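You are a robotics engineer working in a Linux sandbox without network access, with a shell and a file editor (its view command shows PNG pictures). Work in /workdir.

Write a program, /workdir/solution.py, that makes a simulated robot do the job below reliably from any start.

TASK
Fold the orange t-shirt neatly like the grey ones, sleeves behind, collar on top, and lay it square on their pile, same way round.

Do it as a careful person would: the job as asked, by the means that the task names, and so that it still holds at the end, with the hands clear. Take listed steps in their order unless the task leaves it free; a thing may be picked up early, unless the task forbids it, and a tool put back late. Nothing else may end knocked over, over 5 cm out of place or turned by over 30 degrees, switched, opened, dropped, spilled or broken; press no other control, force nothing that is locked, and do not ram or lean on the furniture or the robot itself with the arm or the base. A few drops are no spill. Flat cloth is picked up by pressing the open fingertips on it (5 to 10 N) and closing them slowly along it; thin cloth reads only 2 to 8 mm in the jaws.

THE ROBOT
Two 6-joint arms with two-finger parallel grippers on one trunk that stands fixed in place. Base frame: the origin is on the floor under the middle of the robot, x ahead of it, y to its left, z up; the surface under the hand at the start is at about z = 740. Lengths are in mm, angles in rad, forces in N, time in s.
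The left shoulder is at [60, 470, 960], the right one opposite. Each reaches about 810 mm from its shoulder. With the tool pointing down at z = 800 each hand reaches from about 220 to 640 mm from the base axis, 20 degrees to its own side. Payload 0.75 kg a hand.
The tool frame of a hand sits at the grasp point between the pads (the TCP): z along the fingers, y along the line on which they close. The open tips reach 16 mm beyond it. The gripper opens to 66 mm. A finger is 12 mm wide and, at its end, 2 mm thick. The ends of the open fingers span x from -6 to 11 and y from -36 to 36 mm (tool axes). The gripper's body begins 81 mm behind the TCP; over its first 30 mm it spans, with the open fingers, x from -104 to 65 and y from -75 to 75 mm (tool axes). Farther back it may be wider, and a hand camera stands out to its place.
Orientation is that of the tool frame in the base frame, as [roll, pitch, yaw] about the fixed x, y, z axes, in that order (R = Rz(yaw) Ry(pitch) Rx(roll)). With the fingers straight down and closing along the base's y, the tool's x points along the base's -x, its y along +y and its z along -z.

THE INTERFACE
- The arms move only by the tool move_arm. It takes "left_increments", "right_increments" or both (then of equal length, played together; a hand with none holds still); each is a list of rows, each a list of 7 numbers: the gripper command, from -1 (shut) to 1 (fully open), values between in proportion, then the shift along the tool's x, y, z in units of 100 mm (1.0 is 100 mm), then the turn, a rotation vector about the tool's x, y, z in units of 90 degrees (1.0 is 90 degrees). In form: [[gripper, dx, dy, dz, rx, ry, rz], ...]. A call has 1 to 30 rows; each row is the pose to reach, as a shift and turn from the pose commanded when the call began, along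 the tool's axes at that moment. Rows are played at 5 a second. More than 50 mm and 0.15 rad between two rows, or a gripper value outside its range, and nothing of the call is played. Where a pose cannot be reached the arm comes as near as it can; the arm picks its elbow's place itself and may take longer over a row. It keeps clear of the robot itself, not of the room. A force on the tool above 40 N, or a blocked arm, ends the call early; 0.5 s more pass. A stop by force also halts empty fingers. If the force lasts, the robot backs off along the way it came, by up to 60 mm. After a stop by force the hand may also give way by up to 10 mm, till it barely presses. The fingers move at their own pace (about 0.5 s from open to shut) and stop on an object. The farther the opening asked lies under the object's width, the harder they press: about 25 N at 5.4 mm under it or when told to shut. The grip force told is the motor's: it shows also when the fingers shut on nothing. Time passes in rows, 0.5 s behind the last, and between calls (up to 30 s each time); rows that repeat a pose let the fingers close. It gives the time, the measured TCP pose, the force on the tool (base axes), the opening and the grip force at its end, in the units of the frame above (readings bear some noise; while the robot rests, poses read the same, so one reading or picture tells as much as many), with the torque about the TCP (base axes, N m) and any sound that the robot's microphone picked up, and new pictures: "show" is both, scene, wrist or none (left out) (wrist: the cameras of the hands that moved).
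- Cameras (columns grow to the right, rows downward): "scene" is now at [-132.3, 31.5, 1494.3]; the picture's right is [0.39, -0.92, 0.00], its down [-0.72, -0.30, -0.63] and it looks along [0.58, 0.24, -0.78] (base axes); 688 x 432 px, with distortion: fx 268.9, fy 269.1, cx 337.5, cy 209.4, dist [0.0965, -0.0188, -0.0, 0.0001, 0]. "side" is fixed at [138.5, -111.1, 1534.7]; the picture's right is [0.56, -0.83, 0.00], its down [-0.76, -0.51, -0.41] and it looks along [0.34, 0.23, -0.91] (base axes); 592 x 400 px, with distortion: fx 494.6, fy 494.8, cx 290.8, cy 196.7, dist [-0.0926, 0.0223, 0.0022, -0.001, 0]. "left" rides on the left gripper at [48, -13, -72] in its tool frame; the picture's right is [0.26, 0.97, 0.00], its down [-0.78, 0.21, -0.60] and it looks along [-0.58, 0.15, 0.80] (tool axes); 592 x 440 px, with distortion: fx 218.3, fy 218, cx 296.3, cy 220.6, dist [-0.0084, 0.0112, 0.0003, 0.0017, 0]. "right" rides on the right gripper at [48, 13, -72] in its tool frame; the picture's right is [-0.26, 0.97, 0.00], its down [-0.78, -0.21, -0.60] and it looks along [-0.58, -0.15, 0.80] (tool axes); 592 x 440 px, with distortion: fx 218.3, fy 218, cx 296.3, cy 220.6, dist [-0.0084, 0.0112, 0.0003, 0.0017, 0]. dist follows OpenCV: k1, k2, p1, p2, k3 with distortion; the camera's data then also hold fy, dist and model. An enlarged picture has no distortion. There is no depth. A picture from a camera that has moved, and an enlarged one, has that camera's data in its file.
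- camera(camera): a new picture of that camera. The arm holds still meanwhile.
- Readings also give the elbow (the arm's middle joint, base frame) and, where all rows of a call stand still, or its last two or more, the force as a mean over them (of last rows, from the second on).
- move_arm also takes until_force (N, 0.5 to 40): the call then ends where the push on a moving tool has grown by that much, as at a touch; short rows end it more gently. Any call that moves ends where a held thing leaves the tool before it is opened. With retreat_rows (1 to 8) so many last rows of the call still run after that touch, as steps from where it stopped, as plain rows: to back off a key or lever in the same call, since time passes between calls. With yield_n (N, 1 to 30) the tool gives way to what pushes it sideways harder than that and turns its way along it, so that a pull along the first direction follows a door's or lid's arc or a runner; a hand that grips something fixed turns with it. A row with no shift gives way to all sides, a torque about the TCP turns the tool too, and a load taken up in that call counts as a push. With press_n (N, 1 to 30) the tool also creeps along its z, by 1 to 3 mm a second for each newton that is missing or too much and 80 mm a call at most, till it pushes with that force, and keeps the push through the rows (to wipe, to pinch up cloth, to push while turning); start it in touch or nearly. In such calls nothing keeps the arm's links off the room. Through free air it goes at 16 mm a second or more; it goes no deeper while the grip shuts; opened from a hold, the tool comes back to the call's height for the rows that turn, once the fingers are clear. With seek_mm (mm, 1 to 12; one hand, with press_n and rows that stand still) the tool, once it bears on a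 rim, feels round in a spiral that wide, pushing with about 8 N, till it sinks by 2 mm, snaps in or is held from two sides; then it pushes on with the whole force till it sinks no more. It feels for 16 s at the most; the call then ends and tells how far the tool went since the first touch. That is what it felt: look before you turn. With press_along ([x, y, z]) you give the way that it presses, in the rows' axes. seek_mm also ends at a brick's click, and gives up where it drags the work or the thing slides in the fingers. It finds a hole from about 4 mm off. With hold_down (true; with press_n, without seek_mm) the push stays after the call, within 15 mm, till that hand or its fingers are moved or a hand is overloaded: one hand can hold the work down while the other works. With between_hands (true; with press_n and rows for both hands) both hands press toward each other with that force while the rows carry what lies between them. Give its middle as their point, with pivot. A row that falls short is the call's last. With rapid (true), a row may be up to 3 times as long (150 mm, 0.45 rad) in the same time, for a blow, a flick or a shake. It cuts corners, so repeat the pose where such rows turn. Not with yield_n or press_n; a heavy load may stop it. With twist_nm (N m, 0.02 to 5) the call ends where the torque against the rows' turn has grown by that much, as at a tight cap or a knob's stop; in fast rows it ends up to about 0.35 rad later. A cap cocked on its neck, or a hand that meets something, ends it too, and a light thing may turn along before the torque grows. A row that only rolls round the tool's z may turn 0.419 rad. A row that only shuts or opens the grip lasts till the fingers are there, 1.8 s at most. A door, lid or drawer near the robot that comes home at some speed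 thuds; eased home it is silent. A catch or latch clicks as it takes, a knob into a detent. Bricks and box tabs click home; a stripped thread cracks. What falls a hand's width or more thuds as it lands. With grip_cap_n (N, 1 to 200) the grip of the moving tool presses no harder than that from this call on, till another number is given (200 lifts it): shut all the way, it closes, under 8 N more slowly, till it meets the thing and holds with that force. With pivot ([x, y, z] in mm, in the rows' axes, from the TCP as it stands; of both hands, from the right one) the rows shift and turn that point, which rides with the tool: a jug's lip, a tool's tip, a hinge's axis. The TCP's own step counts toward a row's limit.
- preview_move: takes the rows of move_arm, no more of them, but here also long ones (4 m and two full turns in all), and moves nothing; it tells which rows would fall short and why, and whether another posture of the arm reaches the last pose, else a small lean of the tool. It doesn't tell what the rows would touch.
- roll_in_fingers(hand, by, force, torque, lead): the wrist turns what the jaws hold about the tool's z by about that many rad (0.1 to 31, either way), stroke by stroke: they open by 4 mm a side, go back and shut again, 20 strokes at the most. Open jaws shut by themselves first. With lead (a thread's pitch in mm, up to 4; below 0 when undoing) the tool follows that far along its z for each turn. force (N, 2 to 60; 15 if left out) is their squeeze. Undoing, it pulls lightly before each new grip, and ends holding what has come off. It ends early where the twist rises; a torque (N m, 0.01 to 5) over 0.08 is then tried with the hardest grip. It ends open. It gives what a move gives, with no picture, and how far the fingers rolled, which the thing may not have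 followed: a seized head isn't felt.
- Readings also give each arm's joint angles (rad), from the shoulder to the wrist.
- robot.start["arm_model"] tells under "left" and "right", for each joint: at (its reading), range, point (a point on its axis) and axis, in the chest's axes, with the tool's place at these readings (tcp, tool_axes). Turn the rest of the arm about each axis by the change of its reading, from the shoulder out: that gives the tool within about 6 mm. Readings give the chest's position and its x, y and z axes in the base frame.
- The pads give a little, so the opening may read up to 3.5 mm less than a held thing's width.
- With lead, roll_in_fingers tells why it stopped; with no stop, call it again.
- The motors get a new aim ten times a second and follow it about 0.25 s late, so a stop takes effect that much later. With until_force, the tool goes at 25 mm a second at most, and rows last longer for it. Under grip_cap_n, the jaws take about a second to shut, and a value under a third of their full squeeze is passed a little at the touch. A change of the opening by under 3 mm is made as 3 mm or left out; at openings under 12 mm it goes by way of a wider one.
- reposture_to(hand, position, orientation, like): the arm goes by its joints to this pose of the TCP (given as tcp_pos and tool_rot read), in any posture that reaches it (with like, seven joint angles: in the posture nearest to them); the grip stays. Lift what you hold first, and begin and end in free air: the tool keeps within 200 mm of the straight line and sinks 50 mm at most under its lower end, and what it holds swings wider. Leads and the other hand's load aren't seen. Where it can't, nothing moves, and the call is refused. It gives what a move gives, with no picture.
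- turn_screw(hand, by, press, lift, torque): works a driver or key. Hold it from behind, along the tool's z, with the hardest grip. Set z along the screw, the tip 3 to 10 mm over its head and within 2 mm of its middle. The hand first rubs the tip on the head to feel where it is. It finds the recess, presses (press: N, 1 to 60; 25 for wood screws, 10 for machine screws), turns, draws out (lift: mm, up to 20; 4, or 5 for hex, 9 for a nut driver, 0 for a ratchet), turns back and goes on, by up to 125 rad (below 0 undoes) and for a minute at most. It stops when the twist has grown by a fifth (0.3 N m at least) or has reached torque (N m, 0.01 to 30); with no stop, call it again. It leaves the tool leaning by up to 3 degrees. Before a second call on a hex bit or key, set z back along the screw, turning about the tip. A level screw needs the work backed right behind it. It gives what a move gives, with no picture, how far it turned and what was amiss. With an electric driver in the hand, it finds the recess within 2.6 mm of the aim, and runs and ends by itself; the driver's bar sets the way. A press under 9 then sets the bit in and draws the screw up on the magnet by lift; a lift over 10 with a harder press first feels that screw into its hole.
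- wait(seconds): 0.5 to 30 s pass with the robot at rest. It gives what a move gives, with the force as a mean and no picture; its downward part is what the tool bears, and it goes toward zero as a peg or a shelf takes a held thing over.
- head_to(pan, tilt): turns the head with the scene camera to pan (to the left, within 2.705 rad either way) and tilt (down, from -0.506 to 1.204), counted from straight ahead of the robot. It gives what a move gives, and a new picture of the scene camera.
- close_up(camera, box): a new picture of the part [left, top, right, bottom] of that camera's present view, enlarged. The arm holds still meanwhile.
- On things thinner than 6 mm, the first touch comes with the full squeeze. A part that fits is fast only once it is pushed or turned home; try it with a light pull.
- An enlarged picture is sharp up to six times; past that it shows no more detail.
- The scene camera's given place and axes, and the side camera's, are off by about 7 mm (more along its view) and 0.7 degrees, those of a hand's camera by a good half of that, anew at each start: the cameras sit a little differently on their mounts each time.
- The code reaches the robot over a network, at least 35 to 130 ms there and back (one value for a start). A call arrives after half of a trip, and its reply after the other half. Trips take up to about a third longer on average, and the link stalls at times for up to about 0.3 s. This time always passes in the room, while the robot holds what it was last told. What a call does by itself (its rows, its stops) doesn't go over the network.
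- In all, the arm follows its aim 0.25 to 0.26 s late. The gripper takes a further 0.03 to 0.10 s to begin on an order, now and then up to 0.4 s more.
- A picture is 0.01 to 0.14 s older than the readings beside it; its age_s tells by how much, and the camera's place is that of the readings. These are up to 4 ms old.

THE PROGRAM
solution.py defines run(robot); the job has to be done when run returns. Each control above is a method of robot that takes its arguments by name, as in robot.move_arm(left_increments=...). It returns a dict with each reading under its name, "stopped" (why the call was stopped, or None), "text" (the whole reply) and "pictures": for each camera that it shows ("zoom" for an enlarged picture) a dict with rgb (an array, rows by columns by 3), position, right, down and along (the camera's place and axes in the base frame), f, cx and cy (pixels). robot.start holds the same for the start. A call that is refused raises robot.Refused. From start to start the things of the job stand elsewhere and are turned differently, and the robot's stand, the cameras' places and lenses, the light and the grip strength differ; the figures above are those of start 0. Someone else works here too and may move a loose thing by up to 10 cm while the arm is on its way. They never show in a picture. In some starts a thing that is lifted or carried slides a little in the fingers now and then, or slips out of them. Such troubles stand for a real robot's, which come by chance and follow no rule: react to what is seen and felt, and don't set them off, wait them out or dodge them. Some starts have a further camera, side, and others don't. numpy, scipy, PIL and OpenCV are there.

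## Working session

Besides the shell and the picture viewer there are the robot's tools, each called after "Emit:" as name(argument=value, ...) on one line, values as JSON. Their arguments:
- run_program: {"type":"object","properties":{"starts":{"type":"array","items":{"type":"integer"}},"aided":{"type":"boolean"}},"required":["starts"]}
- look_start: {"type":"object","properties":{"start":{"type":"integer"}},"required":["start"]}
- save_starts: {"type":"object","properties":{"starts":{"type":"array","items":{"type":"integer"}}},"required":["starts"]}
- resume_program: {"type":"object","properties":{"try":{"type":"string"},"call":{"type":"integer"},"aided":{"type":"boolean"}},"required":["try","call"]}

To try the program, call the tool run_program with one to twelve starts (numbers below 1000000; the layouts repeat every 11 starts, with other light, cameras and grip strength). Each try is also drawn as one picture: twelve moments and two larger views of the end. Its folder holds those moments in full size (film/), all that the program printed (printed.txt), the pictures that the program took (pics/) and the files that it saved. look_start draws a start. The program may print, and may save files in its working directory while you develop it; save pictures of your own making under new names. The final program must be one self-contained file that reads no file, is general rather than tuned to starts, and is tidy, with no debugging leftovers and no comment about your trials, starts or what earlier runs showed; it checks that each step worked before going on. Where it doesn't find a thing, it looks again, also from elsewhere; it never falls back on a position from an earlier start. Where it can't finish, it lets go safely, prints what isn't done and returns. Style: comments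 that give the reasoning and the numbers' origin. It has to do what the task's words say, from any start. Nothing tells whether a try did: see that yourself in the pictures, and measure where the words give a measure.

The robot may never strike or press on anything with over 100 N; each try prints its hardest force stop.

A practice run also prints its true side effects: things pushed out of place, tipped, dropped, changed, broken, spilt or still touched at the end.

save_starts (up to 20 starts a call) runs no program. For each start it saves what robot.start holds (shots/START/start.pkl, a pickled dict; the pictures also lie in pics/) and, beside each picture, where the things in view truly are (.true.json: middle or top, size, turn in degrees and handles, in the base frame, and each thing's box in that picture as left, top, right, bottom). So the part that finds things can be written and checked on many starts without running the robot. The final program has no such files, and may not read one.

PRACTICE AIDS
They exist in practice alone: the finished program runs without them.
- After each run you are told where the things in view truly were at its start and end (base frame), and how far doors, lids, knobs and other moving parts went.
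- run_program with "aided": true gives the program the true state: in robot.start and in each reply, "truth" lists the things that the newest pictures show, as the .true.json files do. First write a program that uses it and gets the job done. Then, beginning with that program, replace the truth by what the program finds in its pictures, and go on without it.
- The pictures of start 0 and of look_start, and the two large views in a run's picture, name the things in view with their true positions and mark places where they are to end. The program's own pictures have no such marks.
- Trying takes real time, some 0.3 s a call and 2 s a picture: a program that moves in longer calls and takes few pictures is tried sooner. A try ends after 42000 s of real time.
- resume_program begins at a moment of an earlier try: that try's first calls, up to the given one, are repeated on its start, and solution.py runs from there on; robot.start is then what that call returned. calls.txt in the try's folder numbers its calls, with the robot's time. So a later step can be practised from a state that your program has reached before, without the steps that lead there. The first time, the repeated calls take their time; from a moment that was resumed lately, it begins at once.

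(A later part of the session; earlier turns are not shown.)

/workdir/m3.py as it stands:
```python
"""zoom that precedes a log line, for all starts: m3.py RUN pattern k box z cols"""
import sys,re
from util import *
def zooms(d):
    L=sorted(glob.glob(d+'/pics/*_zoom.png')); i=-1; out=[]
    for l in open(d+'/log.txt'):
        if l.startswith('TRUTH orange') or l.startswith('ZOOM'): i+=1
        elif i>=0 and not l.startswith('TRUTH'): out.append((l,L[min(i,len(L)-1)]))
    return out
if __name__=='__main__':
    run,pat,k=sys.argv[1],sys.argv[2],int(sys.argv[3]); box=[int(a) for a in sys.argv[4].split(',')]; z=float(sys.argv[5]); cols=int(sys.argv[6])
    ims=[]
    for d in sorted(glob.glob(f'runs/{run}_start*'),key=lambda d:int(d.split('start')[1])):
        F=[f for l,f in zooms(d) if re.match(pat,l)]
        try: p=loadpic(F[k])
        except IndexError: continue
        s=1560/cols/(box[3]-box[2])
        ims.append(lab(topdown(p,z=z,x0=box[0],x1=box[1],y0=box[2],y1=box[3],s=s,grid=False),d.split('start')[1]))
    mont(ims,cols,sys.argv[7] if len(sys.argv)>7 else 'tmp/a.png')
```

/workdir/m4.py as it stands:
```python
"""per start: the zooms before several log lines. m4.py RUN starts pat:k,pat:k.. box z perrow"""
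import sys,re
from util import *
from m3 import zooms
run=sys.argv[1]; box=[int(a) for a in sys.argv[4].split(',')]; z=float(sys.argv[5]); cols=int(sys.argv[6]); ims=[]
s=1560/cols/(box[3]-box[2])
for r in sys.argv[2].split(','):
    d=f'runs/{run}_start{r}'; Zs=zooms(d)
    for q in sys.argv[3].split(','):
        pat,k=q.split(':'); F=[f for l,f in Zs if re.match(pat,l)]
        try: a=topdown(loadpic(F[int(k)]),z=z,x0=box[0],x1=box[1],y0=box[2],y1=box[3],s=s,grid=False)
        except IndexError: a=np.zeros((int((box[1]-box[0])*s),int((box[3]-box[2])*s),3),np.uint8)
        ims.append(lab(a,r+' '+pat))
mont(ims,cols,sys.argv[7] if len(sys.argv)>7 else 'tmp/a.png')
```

Emit:
run_program(starts=[110,111,112,113,114,115,116,117,118,119,120,121], aided=true)

```text
start 110: the program ran to its end; ended at 178 s after 106 calls; force stops 0; side effects: none; picture: runs/011_start110/film.png
truly, at the start (base frame, mm): orange t-shirt middle [443.0, 36.0, 742.0], its own corners (two of the hem, then the upper outer ends) [[205.0, -121.0, 742.0], [218.0, 211.0, 742.0], [568.0, 283.0, 743.0], [548.0, -221.0, 743.0]], the middle of its top edge [646.0, 28.0, 742.0], 100% lying open; folded grey t-shirt middle [369.0, 414.0, 771.0], turned -87.0 degrees; folded grey t-shirt middle [380.0, 419.0, 750.0], turned -90.0 degrees
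truly, at the end (base frame, mm): orange t-shirt middle [358.0, 428.0, 795.0], its own corners (two of the hem, then the upper outer ends) [[457.0, 438.0, 798.0], [442.0, 404.0, 790.0], [336.0, 308.0, 766.0], [385.0, 493.0, 791.0]], the middle of its top edge [465.0, 438.0, 799.0], 27% lying open; folded grey t-shirt middle [369.0, 414.0, 771.0], turned -87.0 degrees; folded grey t-shirt middle [380.0, 419.0, 750.0], turned -90.0 degrees

start 111: the program crashed; ended at 107 s after 105 calls; force stops 0; side effects: work tee is still touched; picture: runs/011_start111/film.png
truly, at the start (base frame, mm): orange t-shirt middle [436.0, 63.0, 742.0], its own corners (two of the hem, then the upper outer ends) [[223.0, -126.0, 742.0], [189.0, 205.0, 742.0], [525.0, 325.0, 743.0], [576.0, -177.0, 743.0]], the middle of its top edge [638.0, 83.0, 742.0], 100% lying open; folded grey t-shirt middle [364.0, 462.0, 771.0], turned -87.0 degrees; folded grey t-shirt middle [375.0, 467.0, 750.0], turned -90.0 degrees
truly, at the end (base frame, mm): orange t-shirt middle [508.0, 0.0, 743.0], its own corners (two of the hem, then the upper outer ends) [[261.0, -139.0, 742.0], [299.0, 192.0, 742.0], [626.0, 200.0, 762.0], [591.0, -263.0, 741.0]], the middle of its top edge [707.0, -22.0, 742.0], 100% lying open; folded grey t-shirt middle [364.0, 462.0, 771.0], turned -87.0 degrees; folded grey t-shirt middle [375.0, 467.0, 750.0], turned -90.0 degrees
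Traceback (most recent call last):
  File "solution.py", line 670, in run
    job.fold_side(shirt, goal, side)
    ~~~~~~~~~~~~~^^^^^^^^^^^^^^^^^^^
  File "solution.py", line 528, in fold_side
    held = self.pinch(grips)
  File "solution.py", line 460, in pinch
    offsets = self.land(spots, V['fP'], thick, check=attempt == 0)
  File "solution.py", line 429, in land
    arms.press({hand: point - up(18 + 0.7 * thick) for hand, point in level.items()}, force)
    ~~~~~~~~~~^^^^^^^^^^^^^^^^^^^^^^^^^^^^^^^^^^^^^^^^^^^^^^^^^^^^^^^^^^^^^^^^^^^^^^^^^^^^^^
  File "solution.py", line 379, in press
    self.move({hand: [Way(point + up(7)), Way(point, rows=2), Way(rows=2)] for hand, point in points.items()}, tag='press')
    ~~~~~~~~~^^^^^^^^^^^^^^^^^^^^^^^^^^^^^^^^^^^^^^^^^^^^^^^^^^^^^^^^^^^^^^^^^^^^^^^^^^^^^^^^^^^^^^^^^^^^^^^^^^^^^^^^^^^^^^
  File "solution.py", line 331, in move
    raise Interrupted('an arm cannot follow its path')
<run_path>.Interrupted: an arm cannot follow its path

start 112: the program ran to its end; ended at 176 s after 106 calls; force stops 0; side effects: none; picture: runs/011_start112/film.png
truly, at the start (base frame, mm): orange t-shirt middle [445.0, -40.0, 742.0], its own corners (two of the hem, then the upper outer ends) [[223.0, -219.0, 742.0], [205.0, 114.0, 742.0], [546.0, 219.0, 743.0], [574.0, -285.0, 743.0]], the middle of its top edge [648.0, -28.0, 742.0], 100% lying open; folded grey t-shirt middle [362.0, 358.0, 771.0], turned -88.0 degrees; folded grey t-shirt middle [373.0, 363.0, 750.0], turned -90.0 degrees
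truly, at the end (base frame, mm): orange t-shirt middle [349.0, 351.0, 799.0], its own corners (two of the hem, then the upper outer ends) [[418.0, 381.0, 783.0], [463.0, 303.0, 789.0], [357.0, 361.0, 797.0], [334.0, 428.0, 798.0]], the middle of its top edge [435.0, 370.0, 786.0], 24% lying open; folded grey t-shirt middle [362.0, 358.0, 771.0], turned -88.0 degrees; folded grey t-shirt middle [373.0, 363.0, 750.0], turned -90.0 degrees

start 113: the program ran to its end; ended at 165 s after 116 calls; force stops 0; side effects: none; picture: runs/011_start113/film.png
truly, at the start (base frame, mm): orange t-shirt middle [428.0, 32.0, 742.0], its own corners (two of the hem, then the upper outer ends) [[190.0, -124.0, 742.0], [204.0, 208.0, 742.0], [554.0, 279.0, 743.0], [532.0, -225.0, 743.0]], the middle of its top edge [631.0, 23.0, 742.0], 100% lying open; folded grey t-shirt middle [332.0, 424.0, 771.0], turned -89.0 degrees; folded grey t-shirt middle [342.0, 427.0, 750.0], turned -92.0 degrees
truly, at the end (base frame, mm): orange t-shirt middle [311.0, 421.0, 798.0], its own corners (two of the hem, then the upper outer ends) [[383.0, 424.0, 793.0], [424.0, 418.0, 789.0], [322.0, 353.0, 792.0], [267.0, 501.0, 795.0]], the middle of its top edge [392.0, 439.0, 802.0], 26% lying open; folded grey t-shirt middle [332.0, 429.0, 771.0], turned -91.0 degrees; folded grey t-shirt middle [342.0, 427.0, 750.0], turned -92.0 degrees

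start 114: the program ran to its end; ended at 173 s after 105 calls; force stops 0; side effects: none; picture: runs/011_start114/film.png
truly, at the start (base frame, mm): orange t-shirt middle [418.0, 38.0, 742.0], its own corners (two of the hem, then the upper outer ends) [[190.0, -133.0, 742.0], [183.0, 200.0, 742.0], [528.0, 293.0, 743.0], [538.0, -212.0, 743.0]], the middle of its top edge [621.0, 42.0, 742.0], 100% lying open; folded grey t-shirt middle [373.0, 430.0, 771.0], turned -87.0 degrees; folded grey t-shirt middle [384.0, 435.0, 750.0], turned -90.0 degrees
truly, at the end (base frame, mm): orange t-shirt middle [363.0, 467.0, 795.0], its own corners (two of the hem, then the upper outer ends) [[447.0, 537.0, 787.0], [465.0, 345.0, 768.0], [382.0, 377.0, 795.0], [353.0, 504.0, 793.0]], the middle of its top edge [450.0, 498.0, 785.0], 31% lying open; folded grey t-shirt middle [370.0, 467.0, 771.0], turned -88.0 degrees; folded grey t-shirt middle [384.0, 441.0, 750.0], turned -90.0 degrees

start 115: the program crashed; ended at 151 s after 99 calls; force stops 1, the hardest at 40 N; side effects: work tee is still touched; picture: runs/011_start115/film.png
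truly, at the start (base frame, mm): orange t-shirt middle [428.0, 31.0, 742.0], its own corners (two of the hem, then the upper outer ends) [[187.0, -121.0, 742.0], [208.0, 211.0, 742.0], [558.0, 275.0, 743.0], [527.0, -228.0, 743.0]], the middle of its top edge [631.0, 18.0, 742.0], 100% lying open; folded grey t-shirt middle [336.0, 409.0, 771.0], turned -91.0 degrees; folded grey t-shirt middle [346.0, 410.0, 750.0], turned -94.0 degrees
truly, at the end (base frame, mm): orange t-shirt middle [330.0, 115.0, 755.0], its own corners (two of the hem, then the upper outer ends) [[427.0, 162.0, 761.0], [450.0, 67.0, 766.0], [317.0, 154.0, 762.0], [357.0, 81.0, 751.0]], the middle of its top edge [375.0, 111.0, 778.0], 27% lying open; folded grey t-shirt middle [336.0, 409.0, 771.0], turned -91.0 degrees; folded grey t-shirt middle [346.0, 410.0, 750.0], turned -94.0 degrees
Traceback (most recent call last):
  File "solution.py", line 677, in run
    job.fold_over(strip, goal)
    ~~~~~~~~~~~~~^^^^^^^^^^^^^
  File "solution.py", line 609, in fold_over
    arms.release({hand: goal.u * V['swF'] for hand in SIDE}, opening=V['opF'])
    ~~~~~~~~~~~~^^^^^^^^^^^^^^^^^^^^^^^^^^^^^^^^^^^^^^^^^^^^^^^^^^^^^^^^^^^^^^
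  File "solution.py", line 388, in release
    self.move(ways, tag='release')
    ~~~~~~~~~^^^^^^^^^^^^^^^^^^^^^
  File "solution.py", line 327, in move
    done = self.play({hand: poses[:30] for hand, poses in rows.items()}, tag)
  File "solution.py", line 355, in play
    raise Interrupted(self.last['stopped'])
<run_path>.Interrupted: stopped in row 1 (right hand): the force on the tool passed its limit at 40 N (the readings are from after the stop); the commanded pose is now the measured one

start 116: the program crashed; ended at 59 s after 48 calls; force stops 1, the hardest at 40 N; side effects: work tee is still touched; picture: runs/011_start116/film.png
truly, at the start (base frame, mm): orange t-shirt middle [444.0, 75.0, 742.0], its own corners (two of the hem, then the upper outer ends) [[204.0, -80.0, 742.0], [221.0, 253.0, 742.0], [572.0, 321.0, 743.0], [546.0, -183.0, 743.0]], the middle of its top edge [647.0, 64.0, 742.0], 100% lying open; folded grey t-shirt middle [385.0, 475.0, 771.0], turned -89.0 degrees; folded grey t-shirt middle [395.0, 479.0, 750.0], turned -91.0 degrees
truly, at the end (base frame, mm): orange t-shirt middle [528.0, 63.0, 745.0], its own corners (two of the hem, then the upper outer ends) [[327.0, -107.0, 742.0], [297.0, 125.0, 748.0], [614.0, 99.0, 752.0], [668.0, -139.0, 742.0]], the middle of its top edge [724.0, 116.0, 742.0], 79% lying open
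Traceback (most recent call last):
  File "solution.py", line 670, in run
    job.fold_side(shirt, goal, side)
    ~~~~~~~~~~~~~^^^^^^^^^^^^^^^^^^^
  File "solution.py", line 528, in fold_side
    held = self.pinch(grips)
  File "solution.py", line 460, in pinch
    offsets = self.land(spots, V['fP'], thick, check=attempt == 0)
  File "solution.py", line 429, in land
    arms.press({hand: point - up(18 + 0.7 * thick) for hand, point in level.items()}, force)
    ~~~~~~~~~~^^^^^^^^^^^^^^^^^^^^^^^^^^^^^^^^^^^^^^^^^^^^^^^^^^^^^^^^^^^^^^^^^^^^^^^^^^^^^^
  File "solution.py", line 379, in press
    self.move({hand: [Way(point + up(7)), Way(point, rows=2), Way(rows=2)] for hand, point in points.items()}, tag='press')
    ~~~~~~~~~^^^^^^^^^^^^^^^^^^^^^^^^^^^^^^^^^^^^^^^^^^^^^^^^^^^^^^^^^^^^^^^^^^^^^^^^^^^^^^^^^^^^^^^^^^^^^^^^^^^^^^^^^^^^^^
  File "solution.py", line 327, in move
    done = self.play({hand: poses[:30] for hand, poses in rows.items()}, tag)
  File "solution.py", line 355, in play
    raise Interrupted(self.last['stopped'])
<run_path>.Interrupted: stopped in row 5 (left hand): the force on the tool passed its limit at 40 N (the readings are from after the stop); the commanded pose is now the measured one

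start 117: the program crashed; ended at 116 s after 83 calls; force stops 1, the hardest at 48 N; side effects: work tee is still touched; picture: runs/011_start117/film.png
truly, at the start (base frame, mm): orange t-shirt middle [418.0, -24.0, 742.0], its own corners (two of the hem, then the upper outer ends) [[184.0, -187.0, 742.0], [189.0, 146.0, 742.0], [537.0, 226.0, 743.0], [529.0, -278.0, 743.0]], the middle of its top edge [621.0, -27.0, 742.0], 100% lying open; folded grey t-shirt middle [342.0, 379.0, 771.0], turned -87.0 degrees; folded grey t-shirt middle [353.0, 384.0, 750.0], turned -90.0 degrees
truly, at the end (base frame, mm): orange t-shirt middle [475.0, 71.0, 745.0], its own corners (two of the hem, then the upper outer ends) [[690.0, 141.0, 767.0], [695.0, -27.0, 746.0], [379.0, -137.0, 741.0], [384.0, 61.0, 768.0]], the middle of its top edge [274.0, 104.0, 742.0], 70% lying open; folded grey t-shirt middle [342.0, 379.0, 771.0], turned -87.0 degrees; folded grey t-shirt middle [353.0, 384.0, 750.0], turned -90.0 degrees
Traceback (most recent call last):
  File "solution.py", line 677, in run
    job.fold_over(strip, goal)
    ~~~~~~~~~~~~~^^^^^^^^^^^^^
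  File "solution.py", line 584, in fold_over
    held = self.pinch(grips, thick=8)
  File "solution.py", line 460, in pinch
    offsets = self.land(spots, V['fP'], thick, check=attempt == 0)
  File "solution.py", line 429, in land
    arms.press({hand: point - up(18 + 0.7 * thick) for hand, point in level.items()}, force)
    ~~~~~~~~~~^^^^^^^^^^^^^^^^^^^^^^^^^^^^^^^^^^^^^^^^^^^^^^^^^^^^^^^^^^^^^^^^^^^^^^^^^^^^^^
  File "solution.py", line 379, in press
    self.move({hand: [Way(point + up(7)), Way(point, rows=2), Way(rows=2)] for hand, point in points.items()}, tag='press')
    ~~~~~~~~~^^^^^^^^^^^^^^^^^^^^^^^^^^^^^^^^^^^^^^^^^^^^^^^^^^^^^^^^^^^^^^^^^^^^^^^^^^^^^^^^^^^^^^^^^^^^^^^^^^^^^^^^^^^^^^
  File "solution.py", line 327, in move
    done = self.play({hand: poses[:30] for hand, poses in rows.items()}, tag)
  File "solution.py", line 355, in play
    raise Interrupted(self.last['stopped'])
<run_path>.Interrupted: stopped in row 4 (left hand): the force on the tool passed its limit at 48 N (the readings are from after the stop); the commanded pose is now the measured one

start 118: the program crashed; ended at 89 s after 88 calls; force stops 0; side effects: work tee is still touched; picture: runs/011_start118/film.png
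truly, at the start (base frame, mm): orange t-shirt middle [455.0, -37.0, 742.0], its own corners (two of the hem, then the upper outer ends) [[222.0, -202.0, 742.0], [225.0, 131.0, 742.0], [572.0, 214.0, 743.0], [568.0, -290.0, 743.0]], the middle of its top edge [658.0, -38.0, 742.0], 100% lying open; folded grey t-shirt middle [345.0, 372.0, 771.0], turned -86.0 degrees; folded grey t-shirt middle [357.0, 378.0, 750.0], turned -89.0 degrees
truly, at the end (base frame, mm): orange t-shirt middle [505.0, -12.0, 743.0], its own corners (two of the hem, then the upper outer ends) [[284.0, -190.0, 742.0], [266.0, 142.0, 742.0], [589.0, 207.0, 762.0], [628.0, -258.0, 742.0]], the middle of its top edge [705.0, -2.0, 742.0], 100% lying open; folded grey t-shirt middle [345.0, 372.0, 771.0], turned -86.0 degrees; folded grey t-shirt middle [357.0, 378.0, 750.0], turned -89.0 degrees
Traceback (most recent call last):
  File "solution.py", line 670, in run
    job.fold_side(shirt, goal, side)
    ~~~~~~~~~~~~~^^^^^^^^^^^^^^^^^^^
  File "solution.py", line 528, in fold_side
    held = self.pinch(grips)
  File "solution.py", line 478, in pinch
    raise Interrupted('the cloth does not come up in the fingers')
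<run_path>.Interrupted: the cloth does not come up in the fingers

start 119: the program ran to its end; ended at 169 s after 121 calls; force stops 0; side effects: none; picture: runs/011_start119/film.png
truly, at the start (base frame, mm): orange t-shirt middle [486.0, 80.0, 742.0], its own corners (two of the hem, then the upper outer ends) [[262.0, -96.0, 742.0], [248.0, 236.0, 742.0], [590.0, 337.0, 743.0], [612.0, -167.0, 743.0]], the middle of its top edge [689.0, 89.0, 742.0], 100% lying open; folded grey t-shirt middle [361.0, 460.0, 771.0], turned -86.0 degrees; folded grey t-shirt middle [374.0, 466.0, 750.0], turned -89.0 degrees
truly, at the end (base frame, mm): orange t-shirt middle [339.0, 452.0, 798.0], its own corners (two of the hem, then the upper outer ends) [[456.0, 470.0, 807.0], [443.0, 369.0, 811.0], [344.0, 484.0, 798.0], [328.0, 516.0, 809.0]], the middle of its top edge [426.0, 455.0, 802.0], 23% lying open; folded grey t-shirt middle [361.0, 460.0, 771.0], turned -86.0 degrees; folded grey t-shirt middle [374.0, 466.0, 750.0], turned -89.0 degrees

start 120: the program ran to its end; ended at 172 s after 115 calls; force stops 0; side effects: none; picture: runs/011_start120/film.png
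truly, at the start (base frame, mm): orange t-shirt middle [440.0, -12.0, 742.0], its own corners (two of the hem, then the upper outer ends) [[205.0, -174.0, 742.0], [212.0, 159.0, 742.0], [560.0, 238.0, 743.0], [550.0, -267.0, 743.0]], the middle of its top edge [643.0, -16.0, 742.0], 100% lying open; folded grey t-shirt middle [335.0, 375.0, 771.0], turned -89.0 degrees; folded grey t-shirt middle [345.0, 379.0, 750.0], turned -91.0 degrees
truly, at the end (base frame, mm): orange t-shirt middle [312.0, 394.0, 797.0], its own corners (two of the hem, then the upper outer ends) [[411.0, 426.0, 785.0], [416.0, 294.0, 794.0], [321.0, 426.0, 799.0], [292.0, 378.0, 786.0]], the middle of its top edge [406.0, 400.0, 803.0], 26% lying open; folded grey t-shirt middle [335.0, 375.0, 771.0], turned -89.0 degrees; folded grey t-shirt middle [345.0, 379.0, 750.0], turned -91.0 degrees

start 121: the program ran to its end; ended at 182 s after 126 calls; force stops 0; side effects: none; picture: runs/011_start121/film.png
truly, at the start (base frame, mm): orange t-shirt middle [443.0, 36.0, 742.0], its own corners (two of the hem, then the upper outer ends) [[205.0, -121.0, 742.0], [218.0, 211.0, 742.0], [568.0, 283.0, 743.0], [548.0, -221.0, 743.0]], the middle of its top edge [646.0, 28.0, 742.0], 100% lying open; folded grey t-shirt middle [369.0, 414.0, 771.0], turned -87.0 degrees; folded grey t-shirt middle [380.0, 419.0, 750.0], turned -90.0 degrees
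truly, at the end (base frame, mm): orange t-shirt middle [355.0, 419.0, 798.0], its own corners (two of the hem, then the upper outer ends) [[474.0, 448.0, 790.0], [466.0, 388.0, 799.0], [358.0, 441.0, 787.0], [342.0, 493.0, 798.0]], the middle of its top edge [437.0, 437.0, 810.0], 26% lying open; folded grey t-shirt middle [369.0, 414.0, 771.0], turned -87.0 degrees; folded grey t-shirt middle [380.0, 419.0, 750.0], turned -90.0 degrees
```

```bash
cd /workdir; for s in 111 116; do echo == $s; grep -v "TRUTH\|ZOOM" runs/011_start$s/log.txt | cut -c1-230 | head -75; done
```

```text
== 111
{'hX': 150, 'tC': 0, 'rX': 10, 'tS': 0}
park     t=3.7 l p=[328.1 538.4 996.3] e=[-1.9 -1.6 -3.7] tilt=1 F=[-2.4 -1.1 -2.7] w=66.1 ff=0.0
park     t=3.7 r p=[ 331.6 -438.5  999. ] e=[ 1.6  1.5 -1. ] tilt=1 F=[5.3 1.  1.1] w=66.1 ff=0.0
aside [0. 0. 0.]
shirt F(225,48,5.8) 1.0072544117776707 0.8658307210031349
above    t=7.9 l p=[569.9 213.3 764.1] e=[-1.8  0.7  1.2] tilt=27 F=[-3.2  2.4  2.4] w=49.7 ff=0.2
above    t=7.9 r p=[595.3 -40.6 765.5] e=[-2.5  1.4  2.2] tilt=30 F=[-7.2 -6.3  2.4] w=51.1 ff=0.0
   changed 0
   offset left [-20.  -1.   0.] 0.991 25368
   offset right [ 7. 42.  0.] 0.985 27415
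level    t=9.4 l p=[570.2 213.5 757.9] e=[-2.7  1.3 -0.3] tilt=26 F=[-4.1  2.7  2.6] w=49.7 ff=0.0
level    t=9.4 r p=[595.2 -41.5 759.2] e=[-4.1  1.4  1.1] tilt=30 F=[-9.5 -7.7  2.6] w=51.1 ff=0.1
press    t=11.6 l p=[573.1 211.9 745.2] e=[ 0.3 -0.3  5.1] tilt=27 F=[-5.8  3.2  6.7] w=49.7 ff=0.1
press    t=11.6 r p=[599.7 -37.8 750.3] e=[ 0.4  5.1 10.2] tilt=32 F=[-4.2 -3.3  6. ] w=47.6 ff=0.0
   offset left [-19.  -6.   0.] 0.99 19485
   miss left [-20.4  -5.3   0. ]
   offset right [ 7. 59.  0.] 0.986 22757
   miss right [ 5.1 54.7  0. ]
slide    t=15.0 l p=[653.6 106.1 745.3] e=[ 1.8 10.4  5.2] tilt=29 F=[-11.4   7.5   6.2] w=49.7 ff=0.0
slide    t=15.0 r p=[ 640.7 -134.8  749.6] e=[-4.8 23.5  9.5] tilt=33 F=[6.2 6.8 6.4] w=48.6 ff=0.6
CUT None ['t: 15.0', 'left hand out of reach, approached as far as the arm can: row 12 (row 12: joint 2 at its end (1 is at the shoulder); short by 7.0 mm and 0.0 rad)', 'head pan, tilt: [0.199, 0.949]']
rise     t=16.4 l p=[613.8 123.9 823.5] e=[ -5.8  -3.1 -21.8] tilt=27 F=[10.  -6.5 -1.1] w=49.7 ff=0.1
rise     t=16.4 r p=[ 611.6 -174.   827.1] e=[  5.5 -19.2 -22.5] tilt=30 F=[ 8.8  4.  -2.1] w=51.1 ff=0.1
park     t=19.6 l p=[330.2 535.8 992. ] e=[ 0.2 -4.2 -8. ] tilt=1 F=[ 3.2  0.5 -1.9] w=63.7 ff=0.1
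park     t=19.6 r p=[ 336.8 -451.1 1000.2] e=[  6.8 -11.1   0.2] tilt=1 F=[ 5.4 -0.5  1.2] w=66.1 ff=0.1
aside [-6.  26.5  0. ]
shirt F(286,58,-7.7) 0.923125
   corner left [-1.6 -3.1  0. ]
   corner right [ 1.4 -1.5  0. ]
STEEP right 61 [339.5 187.9 741. ]
above    t=24.3 l p=[648.6 247.1 760.1] e=[-3.7 -6.7 -1. ] tilt=14 F=[ 1.  -1.3  2.1] w=51.8 ff=0.0
above    t=24.3 r p=[332.9 190.4 754.9] e=[ 16.  -22.2 -11.6] tilt=60 F=[-1.5 -5.7  5.1] w=51.1 ff=0.1
   changed 0
   offset left [ -8. -30.   0.] 0.988 12171
level    t=25.8 l p=[639.3 219.1 751.9] e=[-7.2 -8.8 -5.8] tilt=13 F=[-12.4   5.4   1.6] w=51.8 ff=0.1
level    t=25.8 r p=[334.2 191.4 752.7] e=[ 26.9 -34.5 -16.6] tilt=59 F=[-0.1 -7.7  3.8] w=51.1 ff=0.1
CUT None ['t: 25.8', "right hand out of reach, approached as far as the arm can: row 1 (row 1: the arm would meet the robot's body; short by 14.0 mm and 0.0 rad)", 'head pan, tilt: [0.199, 0.949]']
press    t=26.9 l p=[647.7 230.9 746.5] e=[1.1 3.1 6.8] tilt=13 F=[-13.    5.    1.8] w=51.8 ff=0.1
press    t=26.9 r p=[334.3 191.4 752.7] e=[ 27.  -34.5   1.4] tilt=59 F=[-0.1 -4.3  2.7] w=51.1 ff=0.0
CUT None ['t: 26.9', "right hand out of reach, approached as far as the arm can: row 1 (row 1: the arm would meet the robot's body; short by 44.0 mm and 0.0 rad)", 'head pan, tilt: [0.199, 0.949]']
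press    t=27.7 l p=[648.2 229.7 745.2] e=[1.7 1.9 5.5] tilt=13 F=[-6.4  2.8  2.2] w=51.8 ff=0.1
press    t=27.7 r p=[334.3 191.5 752.7] e=[ 27.  -34.4   1.4] tilt=60 F=[-0.5 -3.9  2.6] w=51.1 ff=0.1
CUT None ['t: 27.7', "right hand out of reach, approached as far as the arm can: row 1 (row 1: the arm would meet the robot's body; short by 44.0 mm and 0.0 rad)", 'head pan, tilt: [0.199, 0.949]']
press    t=28.5 l p=[649.  228.4 742.5] e=[2.5 0.6 2.8] tilt=13 F=[-11.7   5.4   4.5] w=51.8 ff=0.0
press    t=28.5 r p=[334.4 191.5 752.7] e=[ 27.  -34.4   1.4] tilt=60 F=[ 0.1 -4.3  3.7] w=51.1 ff=0.0
CUT None ['t: 28.5', "right hand out of reach, approached as far as the arm can: row 1 (row 1: the arm would meet the robot's body; short by 43.0 mm and 0.0 rad)", 'head pan, tilt: [0.199, 0.949]']
press    t=29.4 l p=[649.4 228.1 742. ] e=[2.8 0.2 2.3] tilt=14 F=[ 8.6 -2.2  8.7] w=51.4 ff=0.1
press    t=29.4 r p=[334.4 191.5 752.7] e=[ 27.  -34.4   1.4] tilt=60 F=[-0.2 -4.5  3. ] w=51.1 ff=0.1
CUT None ['t: 29.4', "right hand out of reach, approached as far as the arm can: row 1 (row 1: the arm would meet the robot's body; short by 44.0 mm and 0.0 rad)", 'head pan, tilt: [0.199, 0.949]']
press    t=30.2 l p=[648.9 228.2 742.1] e=[2.4 0.4 2.4] tilt=14 F=[12.1 -2.7  8. ] w=51.4 ff=0.1
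press    t=30.2 r p=[334.5 191.5 752.7] e=[ 27.1 -34.4   1.4] tilt=60 F=[-0.3 -2.8  3.4] w=51.1 ff=0.1
CUT None ['t: 30.2', "right hand out of reach, approached as far as the arm can: row 1 (row 1: the arm would meet the robot's body; short by 43.0 mm and 0.0 rad)", 'head pan, tilt: [0.199, 0.949]']
trim     t=31.0 r p=[334.5 191.5 752.7] e=[0.  0.  3.3] tilt=60 F=[ 0.7 -3.7  3.1] w=51.1 ff=0.0
CUT None ['t: 31.0', "right hand out of reach, approached as far as the arm can: row 1 (row 1: the arm would meet the robot's body; short by 3.0 mm and 0.0 rad)", 'head pan, tilt: [0.199, 0.949]']
trim     t=31.8 r p=[334.5 191.5 752.7] e=[0.  0.  3.3] tilt=60 F=[-0.2 -3.6  3.3] w=51.1 ff=0.0
CUT None ['t: 31.8', "right hand out of reach, approached as far as the arm can: row 1 (row 1: the arm would meet the robot's body; short by 3.0 mm and 0.0 rad)", 'head pan, tilt: [0.199, 0.949]']
trim     t=32.7 r p=[334.6 191.6 752.7] e=[0.1 0.1 3.3] tilt=60 F=[-0.3 -3.1  2.6] w=51.1 ff=0.0
CUT None ['t: 32.7', "right hand out of reach, approached as far as the arm can: row 1 (row 1: the arm would meet the robot's body; short by 3.0 mm and 0.0 rad)", 'head pan, tilt: [0.199, 0.949]']
trim     t=33.5 r p=[334.6 191.6 752.7] e=[0.  0.  3.9] tilt=60 F=[-0.8 -4.3  2.7] w=51.1 ff=0.0
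CUT None ['t: 33.5', "right hand out of reach, approached as far as the arm can: row 1 (row 1: the arm would meet the robot's body; short by 4.0 mm and 0.0 rad)", 'head pan, tilt: [0.199, 0.949]']
trim     t=34.3 r p=[334.6 191.6 752.7] e=[0.  0.  3.9] tilt=60 F=[ 0.5 -2.8  3. ] w=51.1 ff=0.0
CUT None ['t: 34.3', "right hand out of reach, approached as far as the arm can: row 1 (row 1: the arm would meet the robot's body; short by 4.0 mm and 0.0 rad)", 'head pan, tilt: [0.199, 0.949]']
trim     t=35.2 r p=[334.6 191.6 752.7] e=[0.  0.  3.9] tilt=60 F=[ 0.4 -3.   3.3] w=51.1 ff=0.1
CUT None ['t: 35.2', "right hand out of reach, approached as far as the arm can: row 1 (row 1: the arm would meet the robot's body; short by 4.0 mm and 0.0 rad)", 'head pan, tilt: [0.199, 0.949]']
trim     t=36.0 r p=[334.7 191.6 752.7] e=[0.1 0.  3.4] tilt=60 F=[-0.1 -2.7  2. ] w=51.1 ff=0.1
CUT None ['t: 36.0', "right hand out of reach, approached as far as the arm can: row 1 (row 1: the arm would meet the robot's body; short by 3.0 mm and 0.0 rad)", 'head pan, tilt: [0.199, 0.949]']
trim     t=36.9 r p=[334.7 191.6 752.7] e=[0.1 0.  3.4] tilt=60 F=[ 0.3 -2.   2.5] w=51.1 ff=0.1
CUT None ['t: 36.9', "right hand out of reach, approached as far as the arm can: row 1 (row 1: the arm would meet the robot's body; short by 3.0 mm and 0.0 rad)", 'head pan, tilt: [0.199, 0.949]']
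trim     t=37.7 r p=[334.7 191.6 752.7] e=[0.1 0.  3.4] tilt=60 F=[ 0.4 -2.7  2.3] w=51.1 ff=0.0
CUT None ['t: 37.7', "right hand out of reach, approached as far as the arm can: row 1 (row 1: the arm would meet the robot's body; short by 3.0 mm and 0.0 rad)", 'head pan, tilt: [0.199, 0.949]']
trim     t=38.5 r p=[334.7 191.6 752.7] e=[0.  0.  4.1] tilt=60 F=[ 0.2 -2.9  2.3] w=51.1 ff=0.1
CUT None ['t: 38.5', "right hand out of reach, approached as far as the arm can: row 1 (row 1: the arm would meet the robot's body; short by 4.0 mm and 0.0 rad)", 'head pan, tilt: [0.199, 0.949]']
trim     t=39.3 r p=[334.7 191.6 752.7] e=[0.  0.  4.1] tilt=60 F=[ 0.5 -2.2  2.4] w=51.1 ff=0.0
CUT None ['t: 39.3', "right hand out of reach, approached as far as the arm can: row 1 (row 1: the arm would meet the robot's body; short by 4.0 mm and 0.0 rad)", 'head pan, tilt: [0.199, 0.949]']
trim     t=40.2 r p=[334.8 191.6 752.7] e=[0.1 0.  4.1] tilt=60 F=[ 0.3 -2.   2.9] w=51.1 ff=0.0
== 116
{'hX': 125, 'tC': 0, 'uX': 8, 'pX': 1.5}
park     t=3.7 l p=[ 332.   539.8 1001.3] e=[ 2.  -0.2  1.3] tilt=1 F=[ 2.  -0.1  1.8] w=65.9 ff=0.0
park     t=3.7 r p=[ 328.8 -441.   997.5] e=[-1.2 -1.  -2.5] tilt=1 F=[-0.7 -0.8 -2.6] w=65.9 ff=0.0
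aside [0. 0. 0.]
shirt F(208,76,-2.4) 0.9989638273812188 0.8968303293971411
above    t=7.7 l p=[575.5 187.3 763.8] e=[ 0.6 -1.   0.9] tilt=27 F=[-3.   1.7  2.1] w=50.0 ff=0.1
above    t=7.7 r p=[563.3 -64.7 768.1] e=[-0.8  2.8  5.3] tilt=27 F=[1.4 1.  2.3] w=50.0 ff=0.0
   changed 0
   offset left [ 20. -34.   0.] 0.965 24164
   offset right [-1. 10.  0.] 0.994 26405
level    t=8.9 l p=[576.9 186.1 762. ] e=[ 2.4 -2.8  3.7] tilt=27 F=[ 0.3 -1.1  2.5] w=50.0 ff=0.1
level    t=8.9 r p=[563.1 -65.  760.6] e=[-1.5  4.2  4.9] tilt=27 F=[-0.3 -0.2  1.7] w=50.0 ff=0.1
press    t=10.5 l p=[577.6 185.8 748. ] e=[ 3.1 -3.   7.6] tilt=28 F=[-0.7  0.7  5.1] w=50.0 ff=0.0
press    t=10.5 r p=[564.  -65.1 746.4] e=[-0.6  4.2  8.7] tilt=28 F=[-4.9 -4.2  7.1] w=50.0 ff=0.1
   offset left [ 17. -47.   0.] 0.97 22372
   miss left [ 14.3 -44.6   0. ]
   offset right [-8.  8.  0.] 0.992 22706
   miss right [-7.8  5.5  0. ]
slide    t=12.9 l p=[643.5 145.7 747.9] e=[4.9 0.5 7.6] tilt=28 F=[-9.2  4.4  7.2] w=50.0 ff=0.0
slide    t=12.9 r p=[637.8 -99.2 746.3] e=[-3.9 12.5  8.6] tilt=28 F=[-10.9  -3.9   6.2] w=49.7 ff=0.0
rise     t=14.3 l p=[604.8 167.6 825.7] e=[  1.1   2.8 -14.6] tilt=26 F=[ 8.8 -5.4 -2.7] w=50.0 ff=0.1
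rise     t=14.3 r p=[ 605.6 -129.9  823.5] e=[ -2.    2.9 -14.2] tilt=26 F=[10.1  6.1 -1.2] w=50.0 ff=0.0
park     t=17.7 l p=[330.8 537.8 994.8] e=[ 0.8 -2.2 -5.2] tilt=1 F=[5.  0.5 0.2] w=65.9 ff=0.0
park     t=17.7 r p=[ 332.1 -439.2  995.9] e=[ 2.1  0.8 -4.1] tilt=1 F=[5.1 0.7 0. ] w=65.9 ff=0.0
aside [  4.5 -19.5   0. ]
shirt F(282,14,-1.7) 0.9919504643962849
   corner left [-0.8 -2.   0. ]
   corner right [-0.8  0.7  0. ]
above    t=22.2 l p=[629.  247.1 764.5] e=[ 2.7 -1.7  4.3] tilt=8 F=[-1.5  0.5  2.2] w=51.1 ff=0.1
above    t=22.2 r p=[293.4 172.9 767.3] e=[-0.9 -0.9  3.6] tilt=34 F=[-1.8 -6.   2.8] w=50.0 ff=0.0
   changed 0
   offset left [ 1. 26.  0.] 0.975 11502
   offset right [ 0. 30.  0.] 0.986 12149
level    t=24.0 l p=[623.6 270.  743.9] e=[-2.1 -5.9 -9.7] tilt=7 F=[10.7 -6.1  0.3] w=49.0 ff=0.3
level    t=24.0 r p=[294.6 201.5 760.5] e=[-0.1 -2.9  2.9] tilt=37 F=[ -2.8 -11.6   1.9] w=50.0 ff=0.3
press    t=24.8 l p=[626.7 269.3 744. ] e=[ 0.9 -6.6  8.4] tilt=8 F=[ 3.  -1.6  3.1] w=48.6 ff=0.3
press    t=24.8 r p=[294.6 201.5 760.5] e=[-0.1 -2.9 20.9] tilt=37 F=[ -2.9 -11.5   1.9] w=50.0 ff=0.1
CUT None ['t: 24.8', 'right hand out of reach, approached as far as the arm can: row 1 (row 1: joint 2 at its end (1 is at the shoulder); short by 11.0 mm and 0.0 rad)', 'head pan, tilt: [0.202, 0.949]']
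press    t=25.6 l p=[626.9 269.6 743.6] e=[ 1.1 -6.3  8. ] tilt=9 F=[ 3.2 -2.4  8.2] w=49.0 ff=0.9
press    t=25.6 r p=[294.9 201.5 758.5] e=[ 0.1 -2.9 18.9] tilt=37 F=[0.8 2.8 1. ] w=50.0 ff=0.1
CUT None ['t: 25.6', 'right hand out of reach, approached as far as the arm can: row 1 (row 1: joint 2 at its end (1 is at the shoulder); short by 16.0 mm and 0.0 rad)', 'head pan, tilt: [0.202, 0.949]']
press    t=26.4 l p=[627.  270.1 743.8] e=[ 1.2 -5.9  8.2] tilt=9 F=[-6.2 -1.8  9.7] w=49.0 ff=1.3
press    t=26.4 r p=[295.  202.  758.4] e=[ 0.2 -2.4 18.8] tilt=37 F=[0.3 1.9 1.5] w=50.0 ff=0.0
CUT None ['t: 26.4', 'right hand out of reach, approached as far as the arm can: row 1 (row 1: joint 2 at its end (1 is at the shoulder); short by 16.0 mm and 0.0 rad)', 'head pan, tilt: [0.202, 0.949]']
press    t=27.2 l p=[627.4 269.9 743.4] e=[ 1.6 -6.   7.8] tilt=8 F=[-9.8 -0.2 18.1] w=49.3 ff=1.4
press    t=27.2 r p=[294.8 201.8 755.4] e=[-0.  -2.6 15.8] tilt=37 F=[0.6 1.  2.1] w=50.0 ff=0.1
CUT None ['t: 27.2', 'right hand out of reach, approached as far as the arm can: row 1 (row 1: joint 2 at its end (1 is at the shoulder); short by 17.0 mm and 0.0 rad)', 'head pan, tilt: [0.202, 0.949]']
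press    t=28.1 l p=[627.6 270.3 743.3] e=[ 1.8 -5.6  7.7] tilt=9 F=[-4.7 -1.6 20.4] w=49.3 ff=1.5
press    t=28.1 r p=[294.2 201.  748.8] e=[-0.6 -3.4  9.2] tilt=37 F=[2.3 8.9 5.8] w=50.0 ff=0.1
CUT None ['t: 28.1', 'right hand out of reach, approached as far as the arm can: row 1 (row 1: joint 2 at its end (1 is at the shoulder); short by 13.0 mm and 0.0 rad)', 'head pan, tilt: [0.202, 0.949]']
trim     t=29.3 l p=[627.2 270.5 743.4] e=[-0.4  0.2 -3.9] tilt=9 F=[-1.5 -4.  18.1] w=49.3 ff=1.5
trim     t=30.5 l p=[626.8 271.1 743.4] e=[-0.7  0.7 -7.9] tilt=9 F=[ 2.1 -4.8 14.9] w=49.3 ff=1.9
trim     t=30.5 r p=[294.3 201.5 748.6] e=[0.1 0.5 2.6] tilt=38 F=[1.7 8.6 5.3] w=50.0 ff=0.3
trim     t=31.7 l p=[625.6 274.5 743.3] e=[ -2.    4.2 -12. ] tilt=8 F=[ 1.5 -3.8 13.1] w=49.0 ff=1.3
trim     t=31.7 r p=[294.4 201.7 748.6] e=[0.2 0.7 4.6] tilt=38 F=[1.6 8.6 6.2] w=50.0 ff=0.4
trim     t=32.9 l p=[625.3 275.8 743.4] e=[ -2.3   5.5 -15.6] tilt=8 F=[ 5.1 -5.5 11. ] w=49.0 ff=0.9
   offset left [ 2. 44.  0.] 0.979 10361
   miss left [ 3.1 17.1  0. ]
   offset right [-4. 31.  0.] 0.992 10538
   miss right [-4.1  3.3  0. ]
hop      t=34.7 l p=[624.9 316.4 750.4] e=[ -5.7  29.  -28.5] tilt=6 F=[ 3.8 -0.7  1.9] w=48.6 ff=0.2
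press    t=36.3 l p=[628.  315.4 743.7] e=[ -2.6  28.  -15.2] tilt=7 F=[-8.2  2.4 12.9] w=48.6 ff=0.0
trim     t=37.5 l p=[628.1 315.4 743.8] e=[ -2.5  28.  -18.7] tilt=7 F=[-0.   0.6 11.3] w=48.6 ff=0.0
trim     t=38.7 l p=[627.9 315.4 743.9] e=[ -2.7  28.  -20.9] tilt=7 F=[-6.6  2.1  9.7] w=48.6 ff=0.1
   offset left [-2. 59.  0.] 0.985 9866
   miss left [-3.6 -7.6  0. ]
pinch    t=41.8 l p=[610.8 292.8 751.4] e=[ -9.9  31.5 -47.5] tilt=4 F=[ 2.3 -0.5 -3.8] w=2.5 ff=4.1
pinch    t=41.8 r p=[310.8 177.6 757.8] e=[ -4.6  -4.4 -20.3] tilt=36 F=[ 3.9 12.7 -5.3] w=3.6 ff=5.8
drag     t=43.4 l p=[605.4 346.9 741.8] e=[ -5.5  14.3 -17.2] tilt=2 F=[-6.2 -0.4  7.8] w=2.2 ff=4.0
drag     t=43.4 r p=[305.3 213.8 757.6] e=[-2.4 -2.5 -1.4] tilt=41 F=[ -6.2 -11.6   3.2] w=3.6 ff=5.9
arc      t=46.4 l p=[616.5 100.8 747.3] e=[  5.6  29.4 -15.7] tilt=26 F=[-7.2  6.1 14.4] w=2.2 ff=2.5
arc      t=46.4 r p=[303.6 123.6 752.1] e=[-4.1 -2.1 -6.9] tilt=29 F=[ 3.7  6.  -0.3] w=3.2 ff=5.6
release  t=48.8 r p=[299.2  78.6 897.7] e=[ -2.4  -0.7 -12.9] tilt=29 F=[ 4.4  6.4 -2.1] w=22.3 ff=0.1
release  t=48.8 l p=[593.8  93.2 865. ] e=[  9.   23.8 -50.8] tilt=23 F=[11.5 -8.3 -1.2] w=22.0 ff=0.0
park     t=52.0 l p=[330.4 549.2 991.8] e=[ 0.4  9.2 -8.2] tilt=3 F=[5.2 1.9 0.4] w=65.9 ff=0.1
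```

```bash
cd /workdir && sed -i "s/if l.startswith('TRUTH orange') or l.startswith('ZOOM'): i+=1/if l.startswith('ZOOM'): i+=1/" m3.py && python3 m4.py 011 110,112,113,114,119,120,121,115 strip:0,strip:1 200,760,-200,260 747 8 tmp/a.png && python3 m3.py 011 placed 0 180,560,200,620 790 4 tmp/b.png
```

```text
(no output)
```

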